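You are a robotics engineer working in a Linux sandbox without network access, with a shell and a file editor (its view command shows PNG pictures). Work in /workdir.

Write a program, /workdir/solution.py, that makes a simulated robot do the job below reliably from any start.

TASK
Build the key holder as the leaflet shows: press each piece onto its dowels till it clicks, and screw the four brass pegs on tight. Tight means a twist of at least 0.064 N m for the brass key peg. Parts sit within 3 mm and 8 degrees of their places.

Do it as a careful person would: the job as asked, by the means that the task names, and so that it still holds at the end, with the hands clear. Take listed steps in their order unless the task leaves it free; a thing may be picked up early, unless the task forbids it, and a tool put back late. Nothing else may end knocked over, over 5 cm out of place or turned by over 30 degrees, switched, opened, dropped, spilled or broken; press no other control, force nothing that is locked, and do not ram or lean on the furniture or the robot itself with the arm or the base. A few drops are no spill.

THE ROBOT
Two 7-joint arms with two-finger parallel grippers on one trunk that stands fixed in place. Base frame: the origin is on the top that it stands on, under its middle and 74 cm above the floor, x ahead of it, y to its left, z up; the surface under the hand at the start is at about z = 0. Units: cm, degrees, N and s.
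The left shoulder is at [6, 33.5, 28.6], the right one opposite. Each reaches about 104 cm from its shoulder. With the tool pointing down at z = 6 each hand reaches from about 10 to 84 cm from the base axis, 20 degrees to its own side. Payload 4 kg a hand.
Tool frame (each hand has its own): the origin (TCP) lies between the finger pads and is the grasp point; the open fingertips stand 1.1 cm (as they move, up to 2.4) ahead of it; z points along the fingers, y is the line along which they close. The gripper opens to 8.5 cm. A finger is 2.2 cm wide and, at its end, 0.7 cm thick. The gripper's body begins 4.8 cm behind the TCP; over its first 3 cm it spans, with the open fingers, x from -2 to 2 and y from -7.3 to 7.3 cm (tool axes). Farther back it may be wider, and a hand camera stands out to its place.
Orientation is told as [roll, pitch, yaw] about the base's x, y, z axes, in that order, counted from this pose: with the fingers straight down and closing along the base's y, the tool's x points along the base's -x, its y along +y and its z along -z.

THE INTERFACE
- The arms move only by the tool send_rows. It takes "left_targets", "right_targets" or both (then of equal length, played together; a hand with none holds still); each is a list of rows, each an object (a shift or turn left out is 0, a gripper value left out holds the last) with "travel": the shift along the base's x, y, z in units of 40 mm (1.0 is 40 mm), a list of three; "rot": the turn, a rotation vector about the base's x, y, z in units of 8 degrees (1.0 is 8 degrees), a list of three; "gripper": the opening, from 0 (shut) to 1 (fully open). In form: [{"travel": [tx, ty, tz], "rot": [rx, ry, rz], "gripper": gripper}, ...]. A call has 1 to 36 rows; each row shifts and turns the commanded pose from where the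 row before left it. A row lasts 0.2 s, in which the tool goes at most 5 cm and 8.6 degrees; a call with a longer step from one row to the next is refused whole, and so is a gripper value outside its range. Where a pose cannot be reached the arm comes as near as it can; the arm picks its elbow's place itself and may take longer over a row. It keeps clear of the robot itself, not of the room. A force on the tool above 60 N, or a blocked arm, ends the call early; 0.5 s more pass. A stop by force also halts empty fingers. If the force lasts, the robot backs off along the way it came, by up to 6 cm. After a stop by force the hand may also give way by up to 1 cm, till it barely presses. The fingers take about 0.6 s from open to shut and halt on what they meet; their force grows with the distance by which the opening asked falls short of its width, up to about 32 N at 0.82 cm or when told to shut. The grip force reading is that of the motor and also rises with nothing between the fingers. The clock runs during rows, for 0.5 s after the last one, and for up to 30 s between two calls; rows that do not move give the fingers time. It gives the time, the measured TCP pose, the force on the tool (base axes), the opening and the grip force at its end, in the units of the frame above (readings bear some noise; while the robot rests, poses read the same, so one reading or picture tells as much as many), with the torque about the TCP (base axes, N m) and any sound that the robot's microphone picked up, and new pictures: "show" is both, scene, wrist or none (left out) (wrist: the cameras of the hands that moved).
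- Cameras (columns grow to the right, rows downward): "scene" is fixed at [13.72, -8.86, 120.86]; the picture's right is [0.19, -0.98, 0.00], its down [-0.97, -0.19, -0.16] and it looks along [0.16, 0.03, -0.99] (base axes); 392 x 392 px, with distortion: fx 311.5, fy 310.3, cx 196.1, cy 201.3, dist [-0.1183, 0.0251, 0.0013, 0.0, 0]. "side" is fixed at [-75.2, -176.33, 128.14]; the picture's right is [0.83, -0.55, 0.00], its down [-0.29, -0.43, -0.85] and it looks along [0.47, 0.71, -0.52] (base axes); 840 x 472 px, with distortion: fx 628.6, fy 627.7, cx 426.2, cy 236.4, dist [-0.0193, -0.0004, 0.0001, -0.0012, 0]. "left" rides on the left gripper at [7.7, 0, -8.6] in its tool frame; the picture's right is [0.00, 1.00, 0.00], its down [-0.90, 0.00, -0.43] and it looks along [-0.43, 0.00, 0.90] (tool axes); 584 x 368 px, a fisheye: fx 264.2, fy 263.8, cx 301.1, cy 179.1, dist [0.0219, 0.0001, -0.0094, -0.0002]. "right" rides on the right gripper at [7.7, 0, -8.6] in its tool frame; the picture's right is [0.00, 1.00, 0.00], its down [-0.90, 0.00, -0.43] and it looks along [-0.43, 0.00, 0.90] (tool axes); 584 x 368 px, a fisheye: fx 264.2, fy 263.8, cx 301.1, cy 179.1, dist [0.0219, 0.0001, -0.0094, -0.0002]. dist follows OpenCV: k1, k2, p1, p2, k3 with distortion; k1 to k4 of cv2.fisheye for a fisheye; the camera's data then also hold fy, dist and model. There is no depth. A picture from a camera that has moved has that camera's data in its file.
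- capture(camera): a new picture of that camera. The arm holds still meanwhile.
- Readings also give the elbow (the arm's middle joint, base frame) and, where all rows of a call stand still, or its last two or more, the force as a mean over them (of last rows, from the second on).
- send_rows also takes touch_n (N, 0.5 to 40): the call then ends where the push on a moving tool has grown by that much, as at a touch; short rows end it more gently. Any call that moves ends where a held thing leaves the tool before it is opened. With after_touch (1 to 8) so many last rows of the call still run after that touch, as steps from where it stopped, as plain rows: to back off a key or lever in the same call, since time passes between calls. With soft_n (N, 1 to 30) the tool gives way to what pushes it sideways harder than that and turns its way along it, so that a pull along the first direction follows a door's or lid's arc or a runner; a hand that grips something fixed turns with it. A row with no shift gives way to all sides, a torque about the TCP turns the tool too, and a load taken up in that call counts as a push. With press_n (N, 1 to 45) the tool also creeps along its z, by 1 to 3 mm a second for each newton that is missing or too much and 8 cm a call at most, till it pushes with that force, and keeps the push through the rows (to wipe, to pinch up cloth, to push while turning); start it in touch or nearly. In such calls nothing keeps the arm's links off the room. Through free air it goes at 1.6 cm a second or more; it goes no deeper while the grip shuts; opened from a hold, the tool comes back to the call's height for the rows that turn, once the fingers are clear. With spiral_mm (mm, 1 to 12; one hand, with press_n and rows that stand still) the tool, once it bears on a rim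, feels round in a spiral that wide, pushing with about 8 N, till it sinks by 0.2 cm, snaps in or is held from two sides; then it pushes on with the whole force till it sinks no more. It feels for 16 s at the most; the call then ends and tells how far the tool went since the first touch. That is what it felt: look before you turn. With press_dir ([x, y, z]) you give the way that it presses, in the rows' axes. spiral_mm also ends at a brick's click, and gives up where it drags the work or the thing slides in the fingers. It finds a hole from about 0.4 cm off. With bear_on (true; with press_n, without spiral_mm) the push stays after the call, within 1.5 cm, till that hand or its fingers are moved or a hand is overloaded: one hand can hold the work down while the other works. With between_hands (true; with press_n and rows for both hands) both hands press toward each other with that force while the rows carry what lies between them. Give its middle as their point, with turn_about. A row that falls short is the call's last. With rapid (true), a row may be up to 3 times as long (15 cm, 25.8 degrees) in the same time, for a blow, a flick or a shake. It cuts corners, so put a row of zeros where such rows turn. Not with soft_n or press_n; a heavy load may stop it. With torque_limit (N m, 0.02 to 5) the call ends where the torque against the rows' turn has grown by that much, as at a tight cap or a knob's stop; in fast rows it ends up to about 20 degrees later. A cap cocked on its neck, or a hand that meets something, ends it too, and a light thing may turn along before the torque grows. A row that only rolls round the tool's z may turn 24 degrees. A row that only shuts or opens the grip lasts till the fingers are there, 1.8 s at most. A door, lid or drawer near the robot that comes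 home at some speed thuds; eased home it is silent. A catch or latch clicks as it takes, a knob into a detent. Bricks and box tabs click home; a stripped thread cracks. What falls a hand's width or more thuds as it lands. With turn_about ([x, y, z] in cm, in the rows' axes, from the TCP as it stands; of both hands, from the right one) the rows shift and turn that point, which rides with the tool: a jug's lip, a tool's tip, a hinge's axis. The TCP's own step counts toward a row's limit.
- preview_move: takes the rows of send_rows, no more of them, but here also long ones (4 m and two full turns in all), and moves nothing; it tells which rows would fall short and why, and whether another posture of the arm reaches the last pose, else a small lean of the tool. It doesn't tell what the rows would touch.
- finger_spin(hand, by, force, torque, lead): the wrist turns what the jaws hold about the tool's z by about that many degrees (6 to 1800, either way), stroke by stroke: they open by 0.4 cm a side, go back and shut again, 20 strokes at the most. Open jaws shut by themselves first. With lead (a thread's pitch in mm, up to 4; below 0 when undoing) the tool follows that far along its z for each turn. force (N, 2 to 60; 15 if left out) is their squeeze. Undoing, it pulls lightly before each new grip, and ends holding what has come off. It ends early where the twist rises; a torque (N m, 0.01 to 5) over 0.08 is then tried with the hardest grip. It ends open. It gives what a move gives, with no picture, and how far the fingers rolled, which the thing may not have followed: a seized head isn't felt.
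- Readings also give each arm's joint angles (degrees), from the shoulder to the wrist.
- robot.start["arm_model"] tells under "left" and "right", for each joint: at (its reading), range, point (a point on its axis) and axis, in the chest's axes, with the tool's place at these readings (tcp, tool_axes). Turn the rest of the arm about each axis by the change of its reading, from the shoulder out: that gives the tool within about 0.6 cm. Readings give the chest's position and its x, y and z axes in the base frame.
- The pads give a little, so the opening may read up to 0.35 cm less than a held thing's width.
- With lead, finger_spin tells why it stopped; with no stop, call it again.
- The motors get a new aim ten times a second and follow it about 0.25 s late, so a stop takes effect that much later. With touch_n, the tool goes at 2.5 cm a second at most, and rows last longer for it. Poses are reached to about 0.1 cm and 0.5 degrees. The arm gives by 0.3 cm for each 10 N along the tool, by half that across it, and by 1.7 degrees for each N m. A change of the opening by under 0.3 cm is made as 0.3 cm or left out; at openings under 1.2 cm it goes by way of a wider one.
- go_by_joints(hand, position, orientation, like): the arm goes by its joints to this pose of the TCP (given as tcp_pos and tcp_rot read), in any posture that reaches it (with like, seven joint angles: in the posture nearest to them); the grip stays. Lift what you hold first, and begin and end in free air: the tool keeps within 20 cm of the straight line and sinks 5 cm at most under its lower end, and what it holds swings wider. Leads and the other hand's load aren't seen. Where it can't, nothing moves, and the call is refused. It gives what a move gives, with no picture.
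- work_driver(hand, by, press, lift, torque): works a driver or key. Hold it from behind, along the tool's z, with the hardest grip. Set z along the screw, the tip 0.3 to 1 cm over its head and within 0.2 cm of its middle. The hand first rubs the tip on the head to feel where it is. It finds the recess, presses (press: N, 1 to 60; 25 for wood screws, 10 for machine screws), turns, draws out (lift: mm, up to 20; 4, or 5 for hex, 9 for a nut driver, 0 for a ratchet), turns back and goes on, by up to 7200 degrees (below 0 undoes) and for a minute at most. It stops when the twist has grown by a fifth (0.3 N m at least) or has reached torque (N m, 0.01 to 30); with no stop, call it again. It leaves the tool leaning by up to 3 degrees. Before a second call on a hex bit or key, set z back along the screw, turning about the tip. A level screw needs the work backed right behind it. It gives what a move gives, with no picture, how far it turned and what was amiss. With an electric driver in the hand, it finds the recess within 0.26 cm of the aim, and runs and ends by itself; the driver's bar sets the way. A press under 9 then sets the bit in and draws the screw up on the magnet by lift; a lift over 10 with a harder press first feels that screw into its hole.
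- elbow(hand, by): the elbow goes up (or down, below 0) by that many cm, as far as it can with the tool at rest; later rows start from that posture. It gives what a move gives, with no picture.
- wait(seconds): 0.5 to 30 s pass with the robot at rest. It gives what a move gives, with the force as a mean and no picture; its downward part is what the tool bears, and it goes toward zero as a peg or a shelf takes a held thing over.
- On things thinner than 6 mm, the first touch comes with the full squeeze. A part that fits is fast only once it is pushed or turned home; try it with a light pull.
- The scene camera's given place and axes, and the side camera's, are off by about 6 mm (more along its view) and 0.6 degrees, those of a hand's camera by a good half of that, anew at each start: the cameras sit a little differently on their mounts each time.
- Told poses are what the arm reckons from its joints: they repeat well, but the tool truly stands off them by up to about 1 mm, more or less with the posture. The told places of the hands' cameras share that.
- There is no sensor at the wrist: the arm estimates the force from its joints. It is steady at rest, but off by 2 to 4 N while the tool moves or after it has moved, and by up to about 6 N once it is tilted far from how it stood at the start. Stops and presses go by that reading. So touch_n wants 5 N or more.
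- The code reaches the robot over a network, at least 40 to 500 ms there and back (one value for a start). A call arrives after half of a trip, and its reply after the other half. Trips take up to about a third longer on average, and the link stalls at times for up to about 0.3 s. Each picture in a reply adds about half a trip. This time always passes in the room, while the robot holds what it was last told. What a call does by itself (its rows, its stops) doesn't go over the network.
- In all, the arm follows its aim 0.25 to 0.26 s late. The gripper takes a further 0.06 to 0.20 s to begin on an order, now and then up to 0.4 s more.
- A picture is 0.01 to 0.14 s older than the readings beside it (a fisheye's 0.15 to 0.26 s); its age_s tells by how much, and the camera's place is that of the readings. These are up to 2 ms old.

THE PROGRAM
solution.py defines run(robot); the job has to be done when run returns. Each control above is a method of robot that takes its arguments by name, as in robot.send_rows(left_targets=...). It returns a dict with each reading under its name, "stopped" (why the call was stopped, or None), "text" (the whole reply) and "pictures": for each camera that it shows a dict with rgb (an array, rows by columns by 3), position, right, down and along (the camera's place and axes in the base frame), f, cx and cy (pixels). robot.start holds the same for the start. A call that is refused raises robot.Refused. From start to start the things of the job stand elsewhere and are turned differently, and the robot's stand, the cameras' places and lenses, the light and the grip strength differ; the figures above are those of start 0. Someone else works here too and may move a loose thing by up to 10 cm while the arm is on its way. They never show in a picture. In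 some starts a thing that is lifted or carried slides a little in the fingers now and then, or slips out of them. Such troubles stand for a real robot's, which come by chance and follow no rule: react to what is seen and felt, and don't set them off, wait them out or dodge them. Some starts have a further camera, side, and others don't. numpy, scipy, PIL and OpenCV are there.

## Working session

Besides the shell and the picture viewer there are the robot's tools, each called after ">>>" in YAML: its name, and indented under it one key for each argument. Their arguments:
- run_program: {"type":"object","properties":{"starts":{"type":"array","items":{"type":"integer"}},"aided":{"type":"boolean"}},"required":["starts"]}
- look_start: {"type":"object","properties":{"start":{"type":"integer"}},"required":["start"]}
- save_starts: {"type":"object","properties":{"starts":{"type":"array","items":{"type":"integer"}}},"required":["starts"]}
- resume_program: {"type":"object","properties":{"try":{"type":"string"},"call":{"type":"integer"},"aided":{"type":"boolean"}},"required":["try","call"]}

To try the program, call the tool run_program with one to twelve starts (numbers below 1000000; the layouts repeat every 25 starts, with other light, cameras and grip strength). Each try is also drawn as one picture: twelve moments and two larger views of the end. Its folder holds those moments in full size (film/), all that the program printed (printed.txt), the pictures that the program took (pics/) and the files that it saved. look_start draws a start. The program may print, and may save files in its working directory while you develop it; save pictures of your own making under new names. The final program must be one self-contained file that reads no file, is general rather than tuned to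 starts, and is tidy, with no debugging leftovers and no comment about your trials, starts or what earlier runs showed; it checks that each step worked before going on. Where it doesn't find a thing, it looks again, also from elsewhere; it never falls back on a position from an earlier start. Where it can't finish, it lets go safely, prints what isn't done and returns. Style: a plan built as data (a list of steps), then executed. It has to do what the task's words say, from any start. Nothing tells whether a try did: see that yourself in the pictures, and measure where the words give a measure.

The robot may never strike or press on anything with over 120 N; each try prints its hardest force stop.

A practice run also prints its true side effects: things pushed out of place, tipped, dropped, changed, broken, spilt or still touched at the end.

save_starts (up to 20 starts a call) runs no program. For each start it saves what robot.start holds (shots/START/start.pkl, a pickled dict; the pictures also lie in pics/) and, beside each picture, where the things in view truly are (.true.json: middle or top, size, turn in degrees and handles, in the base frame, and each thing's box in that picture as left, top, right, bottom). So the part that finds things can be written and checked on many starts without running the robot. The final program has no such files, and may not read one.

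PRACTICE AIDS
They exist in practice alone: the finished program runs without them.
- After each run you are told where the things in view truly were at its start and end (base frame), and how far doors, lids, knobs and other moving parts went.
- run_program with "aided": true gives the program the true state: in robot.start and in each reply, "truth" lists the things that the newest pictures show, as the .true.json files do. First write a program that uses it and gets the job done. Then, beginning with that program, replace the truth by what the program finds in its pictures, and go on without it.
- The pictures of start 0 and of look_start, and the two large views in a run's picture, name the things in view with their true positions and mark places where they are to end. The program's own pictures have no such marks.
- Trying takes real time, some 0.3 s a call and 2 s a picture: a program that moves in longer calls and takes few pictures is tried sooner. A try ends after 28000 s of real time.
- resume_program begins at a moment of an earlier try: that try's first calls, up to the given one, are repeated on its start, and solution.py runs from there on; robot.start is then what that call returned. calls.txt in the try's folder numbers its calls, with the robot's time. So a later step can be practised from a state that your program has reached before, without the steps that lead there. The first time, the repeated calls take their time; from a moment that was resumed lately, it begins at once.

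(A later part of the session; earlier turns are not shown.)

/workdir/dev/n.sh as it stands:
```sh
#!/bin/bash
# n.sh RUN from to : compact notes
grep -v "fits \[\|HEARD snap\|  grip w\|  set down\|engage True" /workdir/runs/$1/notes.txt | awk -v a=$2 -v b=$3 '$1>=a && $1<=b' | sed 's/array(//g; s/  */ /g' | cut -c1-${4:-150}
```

>>> run_program:
  starts: [0,2,3,7]
  aided: true

```text
start 0: the program ran to its end; ended at 1695 s after 791 calls; force stops 0; side effects: yd keys cheese is still touched; picture: runs/017_start0/film.png
truly, at the start (base frame, cm): miniature ledge middle [34.5, 15.8, 1.6], turned 18.0 degrees; miniature roof middle [35.5, -24.0, 2.0], turned -14.0 degrees; miniature shelf middle [56.2, 27.1, 0.7], turned 70.0 degrees; miniature stove middle [42.2, 26.1, 1.1], turned -71.0 degrees; miniature pot middle [16.2, 46.9, 1.0], turned 63.0 degrees; miniature mortar middle [19.3, 39.7, 1.1], turned 178.0 degrees; miniature pestle middle [25.0, 26.9, 0.9], turned -87.0 degrees; miniature door middle [46.0, 41.2, 0.8], turned 64.0 degrees; miniature window middle [29.5, -60.2, 0.8], turned -172.0 degrees; miniature water jar middle [59.4, -36.6, 1.0], turned 161.0 degrees; miniature cheese middle [17.6, -38.4, 0.9], turned 162.0 degrees; miniature sieve middle [46.3, -36.6, 0.8], turned -116.0 degrees; brass key peg middle [36.7, -39.7, 1.0], turned 125.0 degrees; brass key peg middle [45.0, -50.5, 1.0], turned 40.0 degrees; brass key peg middle [23.8, -33.5, 1.0], turned -179.0 degrees; brass key peg middle [31.4, -46.4, 1.0], turned -170.0 degrees
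truly, at the end (base frame, cm): miniature ledge middle [25.6, -4.0, 2.8], turned 90.0 degrees; miniature roof middle [42.4, -4.0, 3.2], turned 90.0 degrees; miniature shelf middle [34.8, 3.2, 2.5], turned -90.0 degrees; miniature stove middle [28.3, 3.8, 2.3], turned -90.0 degrees; miniature pot middle [31.6, 3.8, 2.2], turned -89.0 degrees; miniature mortar middle [28.6, -4.2, 2.3], turned -90.0 degrees; miniature pestle middle [33.8, -4.2, 2.1], turned -91.0 degrees; miniature door middle [30.6, -12.4, 2.0], turned 90.0 degrees; miniature window middle [39.2, -12.4, 2.0], turned -90.0 degrees; miniature water jar middle [37.5, 0.8, 2.2], turned -89.0 degrees; miniature cheese middle [36.3, 5.7, 7.8], turned 90.0 degrees; miniature sieve middle [39.4, -5.4, 2.0], turned -91.0 degrees; brass key peg middle [21.4, 5.0, 2.9], turned -146.0 degrees; brass key peg middle [21.4, -7.0, 2.9], turned -117.0 degrees; brass key peg middle [21.4, -13.0, 2.9], turned -7.0 degrees; brass key peg middle [21.4, -1.0, 2.9], turned -129.0 degrees
t35 Looking from elsewhere: the right hand finds no free way.
t247 Trying again, as the brass peg slipped out of the fingers.
t1170 The mortar is not where it was.
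t1170 Trying again, as no hand can get at the mortar.
t1192 Trying again, as no hand can get at the mortar.
t1618 Trying again, as the cheese slipped out of the fingers.
t1682 Trying again, as the cheese does not sit in the fingers as it was taken.
t1683 Trying again, as there is no room to set the cheese down.
t1683 Stopping, as the cheese could not be fitted.
t1683 Not done: cheese.
CHECK ['cheese [-0.52 -0.08  5.7 ] 0']

start 2: the program ran to its end; ended at 1769 s after 745 calls; force stops 0; side effects: none; picture: runs/017_start2/film.png
truly, at the start (base frame, cm): miniature ledge middle [45.4, 21.8, 1.6], turned -31.0 degrees; miniature roof middle [35.5, -19.0, 2.0], turned -14.0 degrees; miniature shelf middle [21.8, 38.6, 0.7], turned 121.0 degrees; miniature stove middle [36.5, 51.1, 1.1], turned 33.0 degrees; miniature pot middle [30.9, 38.7, 1.0], turned 16.0 degrees; miniature mortar middle [62.4, 37.5, 1.1], turned -68.0 degrees; miniature pestle middle [22.0, 17.6, 0.9], turned -129.0 degrees; miniature door middle [66.4, 24.9, 0.8], turned 97.0 degrees; miniature window middle [35.2, -37.2, 0.8], turned -61.0 degrees; miniature water jar middle [26.3, -38.0, 1.0], turned -109.0 degrees; miniature cheese middle [44.6, -39.5, 0.9], turned 8.0 degrees; miniature sieve middle [27.8, -50.3, 0.8], turned -141.0 degrees; brass key peg middle [15.3, -34.2, 1.0], turned -140.0 degrees; brass key peg middle [47.4, -29.1, 1.0], turned -170.0 degrees; brass key peg middle [24.6, -29.2, 1.0], turned -176.0 degrees; brass key peg middle [32.4, -29.9, 1.0], turned -153.0 degrees
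truly, at the end (base frame, cm): miniature ledge middle [25.5, 1.0, 2.8], turned -90.0 degrees; miniature roof middle [42.3, 1.0, 3.2], turned -90.0 degrees; miniature shelf middle [34.7, 8.2, 2.5], turned 90.0 degrees; miniature stove middle [28.2, 8.8, 2.3], turned -90.0 degrees; miniature pot middle [31.5, 8.8, 2.2], turned -90.0 degrees; miniature mortar middle [28.5, 0.8, 2.3], turned -90.0 degrees; miniature pestle middle [33.7, 0.8, 2.1], turned -91.0 degrees; miniature door middle [30.5, -7.4, 2.0], turned 90.0 degrees; miniature window middle [39.1, -7.4, 2.0], turned 90.0 degrees; miniature water jar middle [37.4, 5.8, 2.2], turned -90.0 degrees; miniature cheese middle [36.8, 10.8, 2.1], turned 12.0 degrees; miniature sieve middle [39.3, -0.4, 2.0], turned -84.0 degrees; brass key peg middle [21.3, -2.0, 2.9], turned -134.0 degrees; brass key peg middle [21.3, -8.0, 2.9], turned -92.0 degrees; brass key peg middle [21.3, 10.0, 2.9], turned -102.0 degrees; brass key peg middle [21.3, 4.0, 2.9], turned -121.0 degrees
t709 Trying again, as the brass peg is not to be made out.
t1418 Trying again, as the roof slipped out of the fingers.
t1769 The key holder is built.
CHECK ['sieve [-0.02  0.04  0.  ] 6']

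start 3: the program ran to its end; ended at 1904 s after 871 calls; force stops 0; side effects: none; picture: runs/017_start3/film.png
truly, at the start (base frame, cm): miniature ledge middle [41.2, 27.5, 1.6], turned -1.0 degrees; miniature roof middle [35.5, -14.0, 2.0], turned -14.0 degrees; miniature shelf middle [19.3, 31.7, 0.7], turned -10.0 degrees; miniature stove middle [17.3, 53.1, 1.1], turned 150.0 degrees; miniature pot middle [28.7, 36.6, 1.0], turned -146.0 degrees; miniature mortar middle [52.2, 45.0, 1.1], turned 83.0 degrees; miniature pestle middle [39.1, 46.4, 0.9], turned 97.0 degrees; miniature door middle [18.3, 42.7, 0.8], turned 17.0 degrees; miniature window middle [30.3, -25.9, 0.8], turned 129.0 degrees; miniature water jar middle [53.6, -42.1, 1.0], turned -126.0 degrees; miniature cheese middle [11.4, -25.2, 0.9], turned 156.0 degrees; miniature sieve middle [14.2, -33.3, 0.8], turned 162.0 degrees; brass key peg middle [43.9, -29.2, 1.0], turned 160.0 degrees; brass key peg middle [28.1, -35.3, 1.0], turned -143.0 degrees; brass key peg middle [35.9, -33.4, 1.0], turned -147.0 degrees; brass key peg middle [47.6, -39.5, 1.0], turned 22.0 degrees
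truly, at the end (base frame, cm): miniature ledge middle [25.5, 5.9, 2.8], turned -90.0 degrees; miniature roof middle [42.3, 5.9, 3.2], turned 90.0 degrees; miniature shelf middle [34.7, 13.1, 2.5], turned -90.0 degrees; miniature stove middle [28.2, 13.7, 2.3], turned -90.0 degrees; miniature pot middle [31.5, 13.7, 2.2], turned -90.0 degrees; miniature mortar middle [28.5, 5.7, 2.3], turned -90.0 degrees; miniature pestle middle [33.7, 5.7, 2.1], turned 91.0 degrees; miniature door middle [30.5, -2.5, 2.0], turned -90.0 degrees; miniature window middle [39.1, -2.5, 2.0], turned -90.0 degrees; miniature water jar middle [37.4, 10.7, 2.2], turned -90.0 degrees; miniature cheese middle [36.8, 15.7, 2.1], turned -169.0 degrees; miniature sieve middle [39.3, 4.5, 2.0], turned -90.0 degrees; brass key peg middle [21.3, 14.9, 2.9], turned -135.0 degrees; brass key peg middle [21.3, -3.1, 2.9], turned 68.0 degrees; brass key peg middle [21.3, 8.9, 2.9], turned -104.0 degrees; brass key peg middle [21.3, 2.9, 2.9], turned -81.0 degrees
t99 Looking from elsewhere: the left hand finds no free way.
t192 Trying again, as the fingers met something by the window.
t603 Trying again, as the brass peg slipped out of the fingers.
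t1060 Trying again, as the brass peg slipped out of the fingers.
t1903 The key holder is built.
CHECK all good

start 7: the program ran to its end; ended at 2194 s after 843 calls; force stops 0; side effects: none; picture: runs/017_start7/film.png
truly, at the start (base frame, cm): miniature ledge middle [28.3, 42.2, 0.7], turned -3.0 degrees; miniature roof middle [35.5, 1.0, 2.0], turned -13.0 degrees; miniature shelf middle [16.7, 48.9, 0.7], turned 178.0 degrees; miniature stove middle [32.9, 66.9, 1.1], turned -64.0 degrees; miniature pot middle [46.1, 40.3, 1.0], turned 169.0 degrees; miniature mortar middle [58.8, 50.6, 1.1], turned -88.0 degrees; miniature pestle middle [13.4, 61.8, 0.9], turned -74.0 degrees; miniature door middle [47.1, 71.2, 0.8], turned -96.0 degrees; miniature window middle [13.2, -16.1, 0.8], turned -108.0 degrees; miniature water jar middle [32.1, -17.5, 1.0], turned 158.0 degrees; miniature cheese middle [37.4, -22.7, 0.9], turned -113.0 degrees; miniature sieve middle [53.5, -28.1, 0.8], turned -99.0 degrees; brass key peg middle [45.1, -21.5, 1.0], turned -39.0 degrees; brass key peg middle [49.7, -14.7, 1.0], turned 37.0 degrees; brass key peg middle [12.1, -1.7, 1.0], turned 38.0 degrees; brass key peg middle [37.7, -28.9, 1.0], turned 114.0 degrees
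truly, at the end (base frame, cm): miniature ledge middle [25.5, 21.0, 2.8], turned 90.0 degrees; miniature roof middle [42.3, 21.0, 3.2], turned -90.0 degrees; miniature shelf middle [34.7, 28.2, 2.5], turned 90.0 degrees; miniature stove middle [28.2, 28.8, 2.3], turned -90.0 degrees; miniature pot middle [31.5, 28.8, 2.2], turned -90.0 degrees; miniature mortar middle [28.5, 20.8, 2.3], turned -90.0 degrees; miniature pestle middle [33.7, 20.8, 2.1], turned -90.0 degrees; miniature door middle [30.5, 12.6, 2.0], turned -90.0 degrees; miniature window middle [39.1, 12.6, 2.0], turned -90.0 degrees; miniature water jar middle [37.4, 25.8, 2.2], turned -90.0 degrees; miniature cheese middle [36.8, 30.8, 2.1], turned -49.0 degrees; miniature sieve middle [39.3, 19.6, 2.0], turned -91.0 degrees; brass key peg middle [21.3, 18.0, 2.9], turned -104.0 degrees; brass key peg middle [21.3, 24.0, 2.9], turned -40.0 degrees; brass key peg middle [21.3, 30.0, 2.9], turned 176.0 degrees; brass key peg middle [21.3, 12.0, 2.9], turned -129.0 degrees
t89 Looking from elsewhere: the left hand finds no free way.
t1340 Trying again, as the fingers did not get the mortar as meant.
t1362 Trying again, as the fingers did not get the mortar as meant.
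t1381 Trying again, as the fingers did not get the mortar as meant.
t1460 Trying again, as the mortar is not to be made out.
t1492 The mortar is not where it was.
t1499 The mortar is not where it was.
t1550 Trying again, as the mortar is not to be made out.
t2194 The key holder is built.
CHECK all good
```

```bash
cd /workdir/runs; ../dev/n.sh 017_start0 1155 1235; echo; ../dev/n.sh 017_start0 1595 1700 170 | uniq -f3 | head -24;  grep "fits" 017_start0/notes.txt | tail -1; grep -h "survey" 017_*/notes.txt | cut -c1-20,130-260
```

```text
1156 c477 p55 lower h0.04 F [-1.1, -0.6, 2.3]
1158 c478 p55 press {'press_n': 14} went [ 0.01 -0.02 0.09] -0.00 F [-1.6, 1.8, 12.9] 
1161 c481 p56 seated True 0.89/1.00 [-0. 0.02 -0. 0. -0. 0.51]
1170 c487 p57 PRINT The mortar is not where it was.
1170 c487 p57 sight mortar ('0.49', [30.68, -2.88, 0. ]), '')
1170 c487 p57 PRINT Trying again, as no hand can get at the mortar.
1170 c487 p57 search mortar
1192 c500 p60 found 0.46 [ 58.96 -27.73 1.1 ] 0
1192 c500 p60 PRINT Trying again, as no hand can get at the mortar.
1192 c500 p60 search mortar
1223 c518 p64 found 0.71 [19.5 39.71 1.1 ] 0
1231 c523 p65 sight mortar ('0.69', [-0.35, -0.11, 0. ]), '')
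1231 c523 p65 take mortar set down left at [19.15 39.6 1.1 ] r15 t153 l32 w4.40 -> [38.42 48.99 1.1 ] t152 c4.3

1604 c751 p87 sight cheese ('0.86', [0. , 0.06, 0. ]), '')
1604 c751 p87 take cheese fit right at [ 38.65 -49.95 0.9 ] r37 t183 l0 w2.60 -> [36.82 5.78 2.1 ] t231 c-1.1
1618 c756 p87 PRINT Trying again, as the cheese slipped out of the fingers.
1618 c756 p87 search cheese
1621 c759 p88 found 0.74 [ 43.61 -28.79 1.3 ] 21
1629 c762 p89 holes False
1629 c762 p89 sight cheese ('0.54', [-0.07, -0.05, -0.07]), 'FALLEN tilt 15')
1629 c762 p89 take cheese set down right at [ 43.53 -28.83 1.23] r38 t205 l4 w2.60 -> [ 44.6 -29. 0.9] t114 c-0.7
1659 c776 p90 holes False
1659 c776 p90 sight cheese ('0.51', [0.14, 0.26, 0. ]), '')
1659 c776 p90 take cheese fit right at [ 44.74 -28.74 0.9 ] r39 t116 l0 w2.60 -> [36.82 5.78 2.1 ] t51 c0.9
1678 c784 p91 line_up held [-0.5 -0.02 0. -0. -0. 0. ] miss [ 0.46 -0.06 2.95 0.03 -0.19 -0.02]
1682 c789 p92 PRINT Trying again, as the cheese does not sit in the fingers as it was taken.
1683 c790 p92 PRINT Trying again, as there is no room to set the cheese down.
1683 c790 p92 PRINT Stopping, as the cheese could not be fitted.
1683 c790 p92 PRINT Not done: cheese.
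1683 c791 p93 CHECK ['cheese [-0.52 -0.08 5.7 ] 0']
1682 c789 p92     fits ['0.55/0.63', '0.55/0.63', '0.73/0.56', '0.52/0.66', '0.66/0.54', '0.54/0.61', '0.57/0.60']
 100 c63 p18 survey 
 142 c79 p22 survey 
  99 c63 p19 survey 0.60', 'bras 0.60']
 160 c72 p19 survey 0.54']
```

```bash
cd /workdir; wc -l src/*.py dev/x_log.py; ls runs | tail -20; cat src/a_geom.py src/b_kit.py src/bb_gripper.py
```

```text
   185 src/a_geom.py
   107 src/b_kit.py
    90 src/bb_gripper.py
   236 src/c_view.py
   224 src/d_hand.py
    92 src/e_room.py
   198 src/ee_parts.py
   319 src/f_bench.py
   218 src/g_plan.py
   168 src/h_take.py
   169 src/i_fit.py
    78 src/j_run.py
    99 dev/x_log.py
  2183 total
010_start0
011_start10
011_start16
011_start22
011_start8
012_start0
012_start1
013_start1
013_start2
013_start3
013_start4
014_start3
014_start6
015_start1
015_start4
016_start4
017_start0
017_start2
017_start3
017_start7
"""Builds the key holder: pieces are pressed onto their dowels, pegs screwed onto their studs.

Lengths are in cm and angles in degrees. Poses are 4 x 4 matrices in the base frame.
"""
import math
from contextlib import suppress
from dataclasses import dataclass, replace
from functools import cached_property, lru_cache
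from itertools import chain, islice, permutations, product

import cv2
import numpy as np
from scipy.optimize import least_squares
from scipy.sparse.csgraph import dijkstra
from scipy.spatial import ConvexHull
from scipy.spatial.distance import cdist
from scipy.spatial.transform import Rotation


# ---------------------------------------------------------------------------------------------
# Poses
# ---------------------------------------------------------------------------------------------

def shift(x=0.0, y=0.0, z=0.0):
    pose = np.eye(4)
    pose[:3, 3] = x, y, z
    return pose


def turn(x=0.0, y=0.0, z=0.0):
    """The turn with this rotation vector."""
    pose = np.eye(4)
    pose[:3, :3] = cv2.Rodrigues(np.radians(np.array([x, y, z], float)))[0]
    return pose


def inverse(pose):
    return np.linalg.inv(pose)


def apply(pose, points):
    return np.asarray(points, float) @ pose[:3, :3].T + pose[:3, 3]


def rotvec(pose):
    return np.degrees(cv2.Rodrigues(np.ascontiguousarray(pose[:3, :3]))[0].ravel())


def heading(vector):
    return math.degrees(math.atan2(vector[1], vector[0]))


def angle_between(u, v):
    return math.degrees(math.acos(np.clip(np.dot(u, v) / math.sqrt(np.dot(u, u) * np.dot(v, v)), -1, 1)))


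def wrap(angle, period=360.0):
    return (angle + period / 2) % period - period / 2


def unit(vectors):
    return vectors / np.maximum(np.linalg.norm(vectors, axis=-1, keepdims=True), 1e-9)


def grid(*ranges):
    return np.stack(np.meshgrid(*ranges, indexing="ij"), axis=-1).reshape(-1, len(ranges))


def nudged(pose, step, axes=np.eye(3)):
    """The pose shifted by step[:3] and turned about its own origin by step[3:], in these axes."""
    out = turn(*(axes @ step[3:])) @ pose
    out[:3, 3] = pose[:3, 3] + axes @ step[:3]
    return out


def difference(pose, other):
    """The step for nudged() that leads from other to pose."""
    return np.r_[pose[:3, 3] - other[:3, 3], rotvec(pose @ inverse(other))]


def distance(pose, other):
    """How far apart two poses are on the table."""
    return float(np.linalg.norm(pose[:2, 3] - other[:2, 3]))


def alike(pose, other):
    """Whether two poses are much the same, apart from their height."""
    return distance(pose, other) < 3 and np.linalg.norm(difference(pose, other)[3:]) < 14


def spun(pose, angle):
    """The pose turned about the vertical through its origin."""
    return nudged(pose, np.array([0, 0, 0, 0, 0, angle]))


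def levelled(pose, axis):
    """The pose tilted about its origin so that this axis of its own points up."""
    upward = pose[:3, :3] @ axis
    return nudged(pose, np.r_[0, 0, 0, unit(np.cross(upward, UP)) * angle_between(upward, UP)])


UP = np.array([0.0, 0.0, 1.0])
DOWN = turn(y=180)


# ---------------------------------------------------------------------------------------------
# Shapes
# ---------------------------------------------------------------------------------------------

def rectangle(width, length, x=0.0, y=0.0):
    return np.array([(1, -1), (1, 1), (-1, 1), (-1, -1)]) * (width / 2, length / 2) + (x, y)


def circle(radius, x=0.0, y=0.0, corners=24):
    angles = np.arange(corners) * 2 * math.pi / corners
    return radius * np.c_[np.cos(angles), np.sin(angles)] + (x, y)


def mirrored(*half):
    """A closed outline from the corners of its right half, given from the bottom up."""
    return np.array([*half, *[(-x, y) for x, y in reversed(half)]], float)


class Solid:
    """An outline, scaled by a profile of (scale, z), with marks painted on its top.

    It keeps points along its edges, each with the edge's direction, the normals of the two faces
    that meet there, and a weight: the length that it stands for, less on long edges.
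    """
    CELL = 0.05

    def __init__(self, outline, profile, marks=(), spacing=0.25):
        self.outline = np.array(outline, float)
        self.scales, self.levels = np.array(profile, float).T
        self.top = self.levels[-1]
        rings = np.array([np.c_[self.outline * s, np.full(len(outline), z)] for s, z in profile])
        self.corners = rings.reshape(-1, 3)
        self.size = np.ptp(self.corners, axis=0)
        sides = zip(self.outline, np.roll(self.outline, -1, axis=0))
        rim = np.concatenate([np.linspace(a, b, math.ceil(math.dist(a, b) / 2), endpoint=False) for a, b in sides])
        self.skin = np.array([np.c_[rim * np.interp(z, self.levels, self.scales), np.full(len(rim), z)]
                              for z in np.linspace(self.levels[0], self.top, 14)])
        following = np.roll(rings, -1, axis=1)
        walls = unit(np.cross(following[:-1] - rings[:-1], rings[1:] - rings[:-1]))
        caps = np.tile(UP, (1, len(outline), 1))
        faces = np.concatenate([-caps, walls, caps])
        edges = []
        for i, j in np.ndindex(*rings.shape[:2]):
            edges.append((rings[i, j], following[i, j], faces[i, j], faces[i + 1, j]))
            if i + 1 < len(rings):
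                edges.append((rings[i, j], rings[i + 1, j], walls[i, j - 1], walls[i, j]))
        for mark in marks:
            mark = np.c_[mark, np.full(len(mark), self.top)]
            edges += [(a, b, UP, UP) for a, b in zip(mark, np.roll(mark, -1, axis=0))][:1 if len(mark) == 2 else None]
        rows = []
        for a, b, first, second in edges:
            weight = min(math.dist(a, b), 20 * spacing)
            count = max(1, round(weight / spacing))
            rows += [np.r_[a + (b - a) * (k + 0.5) / count, unit(b - a), first, second, weight / count] for k in range(count)]
        self.edges = np.array(rows)
        self.origin = self.outline.min(axis=0) - 2 * self.CELL
        cells = (self.outline - self.origin) / self.CELL
        self.mask = np.zeros(np.ceil(cells.max(axis=0))[::-1].astype(int) + 3, np.uint8)
        cv2.fillPoly(self.mask, [np.round(cells).astype(np.int32)], 1)

    def contains(self, points):
        scale = np.interp(points[..., 2], self.levels, self.scales)
        cells = np.round((points[..., :2] / scale[..., None] - self.origin) / self.CELL).astype(int)
        cells = np.clip(cells, 0, np.array(self.mask.shape[::-1]) - 1)
        within = (points[..., 2] > self.levels[0]) & (points[..., 2] < self.top)
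        return within & (self.mask[cells[..., 1], cells[..., 0]] > 0)


def slab(outline, height, marks=()):
    """A flat piece cut to this outline, with its origin at half height."""
    return Solid(outline, [(1, -height / 2), (1, height / 2)], marks)


BOARD_TOP = 1.2
DOWEL_HEIGHT = 0.8
BOARD = Solid([(12.5, -6.4), (12.5, 20.6), (-12.5, 14.6), (-12.5, -6.4)], [(1, 0), (1, BOARD_TOP)], spacing=1.0)
DOWEL = Solid(circle(1, corners=12), [(0.3, 0), (0.3, 0.7), (0.22, DOWEL_HEIGHT)], spacing=0.3)
STUD = Solid(circle(1, corners=12), [(0.27, 0), (0.27, 0.8)], spacing=0.3)
BATTENS = [apply(shift(x, y, 0.55) @ turn(z=angle), slab(rectangle(length, 1.6), 1.1).corners)
           for x, y, angle, length in ((-13.3, 3.6, 90, 17), (13.3, 3.6, 90, 17), (0, -7.2, 0, 20), (-0.3, 18.4, 13.5, 16))]


# ---------------------------------------------------------------------------------------------
# The kit, as the leaflet shows it. Board frame: x to the right, y toward the roof.
# ---------------------------------------------------------------------------------------------

@dataclass(eq=False)
class Kind:
    name: str
    solid: Solid
    tint: tuple                     # its mean colour, as in View.tints
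    period: float                   # it looks the same after a turn of so many degrees
    holes: list
    holds: list                     # where it is gripped: x, y, and the turn of the fingers' line from y
    lying: np.ndarray = None        # its pose on the table when it lies on its side
    bare: tuple = None              # the colour of its sides and underside, where that differs

    @property
    def height(self):
        return self.solid.size[2]

    @property
    def round(self):
        return self.holds is ALL_ROUND

    @cached_property
    def surface(self):
        return filled(self.solid.corners, 0.6)

    @property
    def rests(self):
        """The poses in which it is laid out on the table, each with its period."""
        standing = (shift(z=self.height / 2), self.period)
        return [standing] if self.lying is None else [standing, (self.lying, self.period or 360)]


def pair(x, y):
    return [(-x, -y), (x, y)]


def bar(name, length, height, tint, hole, offsets):
    holds = [(x, 0, 0) for x in sorted({0, *offsets, *(-x for x in offsets)})]
    return Kind(name, slab(rectangle(length, 1.4), height), tint, 180, pair(hole, 0), holds, shift(z=0.7) @ turn(x=90))


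ALL_ROUND = [(0, 0, angle) for angle in range(0, 180, 15)]
PANES = [rectangle(1.35, 1.35, *middle) for middle in rectangle(1.72, 1.72)]
MESH_PITCH = 0.55
OVEN = [rectangle(2.65, 1.75, 0, -0.65), rectangle(5.7, 0.5, 0, 1.5)]

WINDOW = Kind("window", slab(rectangle(4.2, 4.2), 1.6, PANES), (-0.3, -0.2, 0.23), 90, pair(1.1, 0), [(0, 0, 0), (0, 0, 90)],
              bare=(-0.5, -0.5, 0.4))
DOOR = Kind("door", slab(rectangle(4.2, 8.4), 1.6), (-0.7, -0.4, -0.26), 180, pair(0, 2.6), [(0, 0, 90)])
SIEVE = Kind("sieve", slab(circle(1.9, corners=36), 1.6), (0.1, 0.09, 0.07), 90, [(0, 0)], ALL_ROUND, bare=(-0.1, 0.18, 0.22))
PESTLE = Kind("pestle", slab(mirrored((0.5, -2.9), (0.8, -2.5), (0.8, -1.2), (0.5, -0.5), (0.5, 0.5), (0.8, 1.2), (0.8, 2.5), (0.5, 2.9)), 1.8),
              (-0.85, 0.19, 0.09), 180, pair(0, 1.8), [(0, 0, 90)])
POT = Kind("pot", slab(mirrored((1.1, -1.3), (1.8, -0.6), (1.9, 0.2), (1.4, 1.3)), 2.0),
           (-1.1, 0.07, 0.03), 360, pair(0.8, 0), [(0, 0, 0)])
MORTAR = Kind("mortar", slab(mirrored((1.7, -2.2), (1.7, -1.5), (1.0, -0.7), (1.83, 0.6), (1.9, 2.2)), 2.2),
              (-0.35, 0.03, 0.0), 360, pair(0, 1.5), [(0, 1.2, 90)])
STOVE = Kind("stove", slab(rectangle(6.0, 3.8), 2.2, OVEN), (-0.75, 0.76, 0.1), 360, pair(1.8, 0), [(0, 0, 90)])
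JAR = Kind("water jar", slab(mirrored((0.85, -1.9), (1.5, -0.8), (1.5, 0.4), (0.7, 1.2), (0.9, 1.9)), 2.0),
           (-0.4, 0.58, 0.3), 360, pair(0, 0.7), [(0, -0.2, 90)])
CHEESE = Kind("cheese", slab(circle(1.3), 1.8), (-0.15, 0.16, 0.74), 0, [(0, 0)], ALL_ROUND)
ROOF = bar("roof", 26.6, 4.0, (-0.95, 0.09, 0.06), 10, [4.3])
LEDGE = bar("ledge", 24.0, 3.2, (-0.68, 0.4, 0.27), 9, [3.15, 4.1])
SHELF = bar("shelf", 8.8, 2.6, (-0.7, 0.4, 0.28), 2.8, [2.2])
BARS = (ROOF, LEDGE, SHELF)
PEG = Kind("brass peg", Solid(circle(1), [(0.88, -1.7), (0.88, -0.63), (0.55, -0.5), (0.55, 0.31), (1, 0.6), (1, 1.45), (0.78, 1.7)]),
           (-0.5, 0.25, 0.61), 0, [(0, 0)], ALL_ROUND, shift(z=0.95) @ turn(y=-88))


@dataclass(eq=False)
class Step:
    page: int
    kind: Kind
    place: tuple                    # x, y and turn on the board

    @property
    def seat(self):
        x, y, angle = self.place
        return shift(x, y, BOARD_TOP + self.kind.height / 2) @ turn(z=angle)

    @property
    def pins(self):
        pin = STUD if self.kind is PEG else DOWEL
        return [(pin, self.seat @ shift(x, y, -self.kind.height / 2)) for x, y in self.kind.holes]


PLAN = [
    Step(2, WINDOW, (8.4, 13.6, 0)),
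    Step(2, DOOR, (8.4, 5.0, 0)),
    Step(2, PEG, (-9, -4.2, 0)),
    Step(2, PEG, (-3, -4.2, 0)),
    Step(2, PEG, (3, -4.2, 0)),
    Step(2, PEG, (9, -4.2, 0)),
    Step(3, SIEVE, (1.4, 13.8, 0)),
    Step(3, PESTLE, (0.2, 8.2, 0)),
    Step(3, POT, (-7.8, 6.0, 0)),
    Step(3, MORTAR, (0.2, 3.0, 0)),
    Step(3, STOVE, (-7.8, 2.7, 0)),
    Step(4, ROOF, (0, 16.8, 13.5)),
    Step(4, LEDGE, (0, 0, 0)),
    Step(4, SHELF, (-7.2, 9.2, 0)),
    Step(4, JAR, (-4.8, 11.9, 0)),
    Step(4, CHEESE, (-9.8, 11.3, 0)),
]


# ---------------------------------------------------------------------------------------------
# The gripper's shape, in the tool frame
# ---------------------------------------------------------------------------------------------

CAMERA = np.array([7.7, 0.0, -8.6])


def fingertip(width):
    """How far the fingertips stand ahead of the TCP at this opening."""
    return math.sqrt(5.72 ** 2 - (width / 2 - 0.5) ** 2) - 3.27


def box(xs, ys, zs):
    return np.array([(x, y, z) for x in xs for y in ys for z in zs], float)


def gripper_pieces(width):
    """The corners of the palm and of each finger's pad and links."""
    half, tip = width / 2, fingertip(width)
    finger = [(1.1, [(half, tip), (half + 0.75, tip), (half + 0.8, tip - 3.8), (half, tip - 3.8)]),
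              (0.8, [(half + 0.7, tip - 1.3), (half + 1.25, tip - 1.4), (half + 1.5, tip - 3.8), (half + 0.7, tip - 3.8)]),
              (1.4, [(half + 0.2, tip - 3.7), (half + 1.5, tip - 3.7), (half + 3.2, tip - 4.7), (half + 3.2, tip - 5.6),
                     (6.8, -8.8), (3.0, -8.8), (half + 0.2, tip - 4.9)]),
              (1.95, [(half + 0.1, tip - 4.1), (half + 1.2, tip - 4.0), (half + 1.4, tip - 4.8), (2.0, -8.0), (0.7, -7.6)])]
    pieces = [np.array([(x, side * y, z) for x in (-thick, thick) for y, z in outline])
              for side in (-1, 1) for thick, outline in finger]
    return [*pieces, box((-3.1, 3.1), (-3.6, 3.6), (-10, -6.6))]


def drum(radius, low, high, x=0.0, y=0.0):
    return np.array([(*corner, z) for corner in circle(radius, x, y, 12) for z in (low, high)])


def limb(radius, start, end):
    """The corners of a rounded rod."""
    ball = radius * unit(np.r_[np.eye(3), -np.eye(3), box((-1, 1), (-1, 1), (-1, 1))])
    return np.r_[start + ball, end + ball]


def filled(corners, spacing):
    """Points on the surface of the convex body with these corners."""
    points = []
    for a, b, c in corners[ConvexHull(corners).simplices]:
        count = math.ceil(max(np.linalg.norm([b - a, c - a, c - b], axis=1)) / spacing)
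        shares = np.array([(i, j) for i in range(count + 1) for j in range(count + 1 - i)]) / count
        points.append(a + shares @ np.array([b - a, c - a]))
    points = np.concatenate([corners, *points])
    first = np.unique(np.round(points / (0.7 * spacing)), axis=0, return_index=True)[1]
    return np.r_[corners, points[first]]


WRIST_PIECES = [drum(3.9, -26, -10), drum(5.0, -35, -26), box((-5.6, 3), (-2, 2), (-12, -8.3)),
                box((3, 9.7), (-2, 2), (-12, -8.2)), box((3, 7.4), (-4.7, 4.7), (-16.7, -13.8))]
WRIST_SHAPE = np.concatenate([filled(piece, 1.5) for piece in WRIST_PIECES])


def hand_shape(width):
    """Points on the fingers, the camera and the wrist."""
    return rounded_hand_shape(math.ceil(width * 5) / 5)


@lru_cache(maxsize=None)
def rounded_hand_shape(width):
    pieces = gripper_pieces(width)
    return np.concatenate([WRIST_SHAPE, *(filled(piece, 0.4 if piece[:, 2].min() > -3 else 1.0) for piece in pieces)])


class Hull:
    """A convex obstacle."""

    def __init__(self, corners):
        self.corners = corners
        self.planes = np.unique(np.round(ConvexHull(corners).equations, 4), axis=0)
        self.low, self.high = corners.min(axis=0), corners.max(axis=0)


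def gaps(points, hulls, enough=2.0):
    """The gap between the points and each of the obstacles, as far as it is below enough."""
    found, low, high = np.full(len(hulls), enough), points.min(axis=0) - enough, points.max(axis=0) + enough
    for index, hull in enumerate(hulls):
        if (low < hull.high).all() and (high > hull.low).all():
            near = points[((points > hull.low - enough) & (points < hull.high + enough)).all(axis=1)]
            found[index] = (near @ hull.planes[:, :3].T + hull.planes[:, 3]).max(axis=1).min(initial=enough)
    return found


def clearance(points, hulls, enough=2.0):
    return gaps(points, hulls, enough).min(initial=enough)
```

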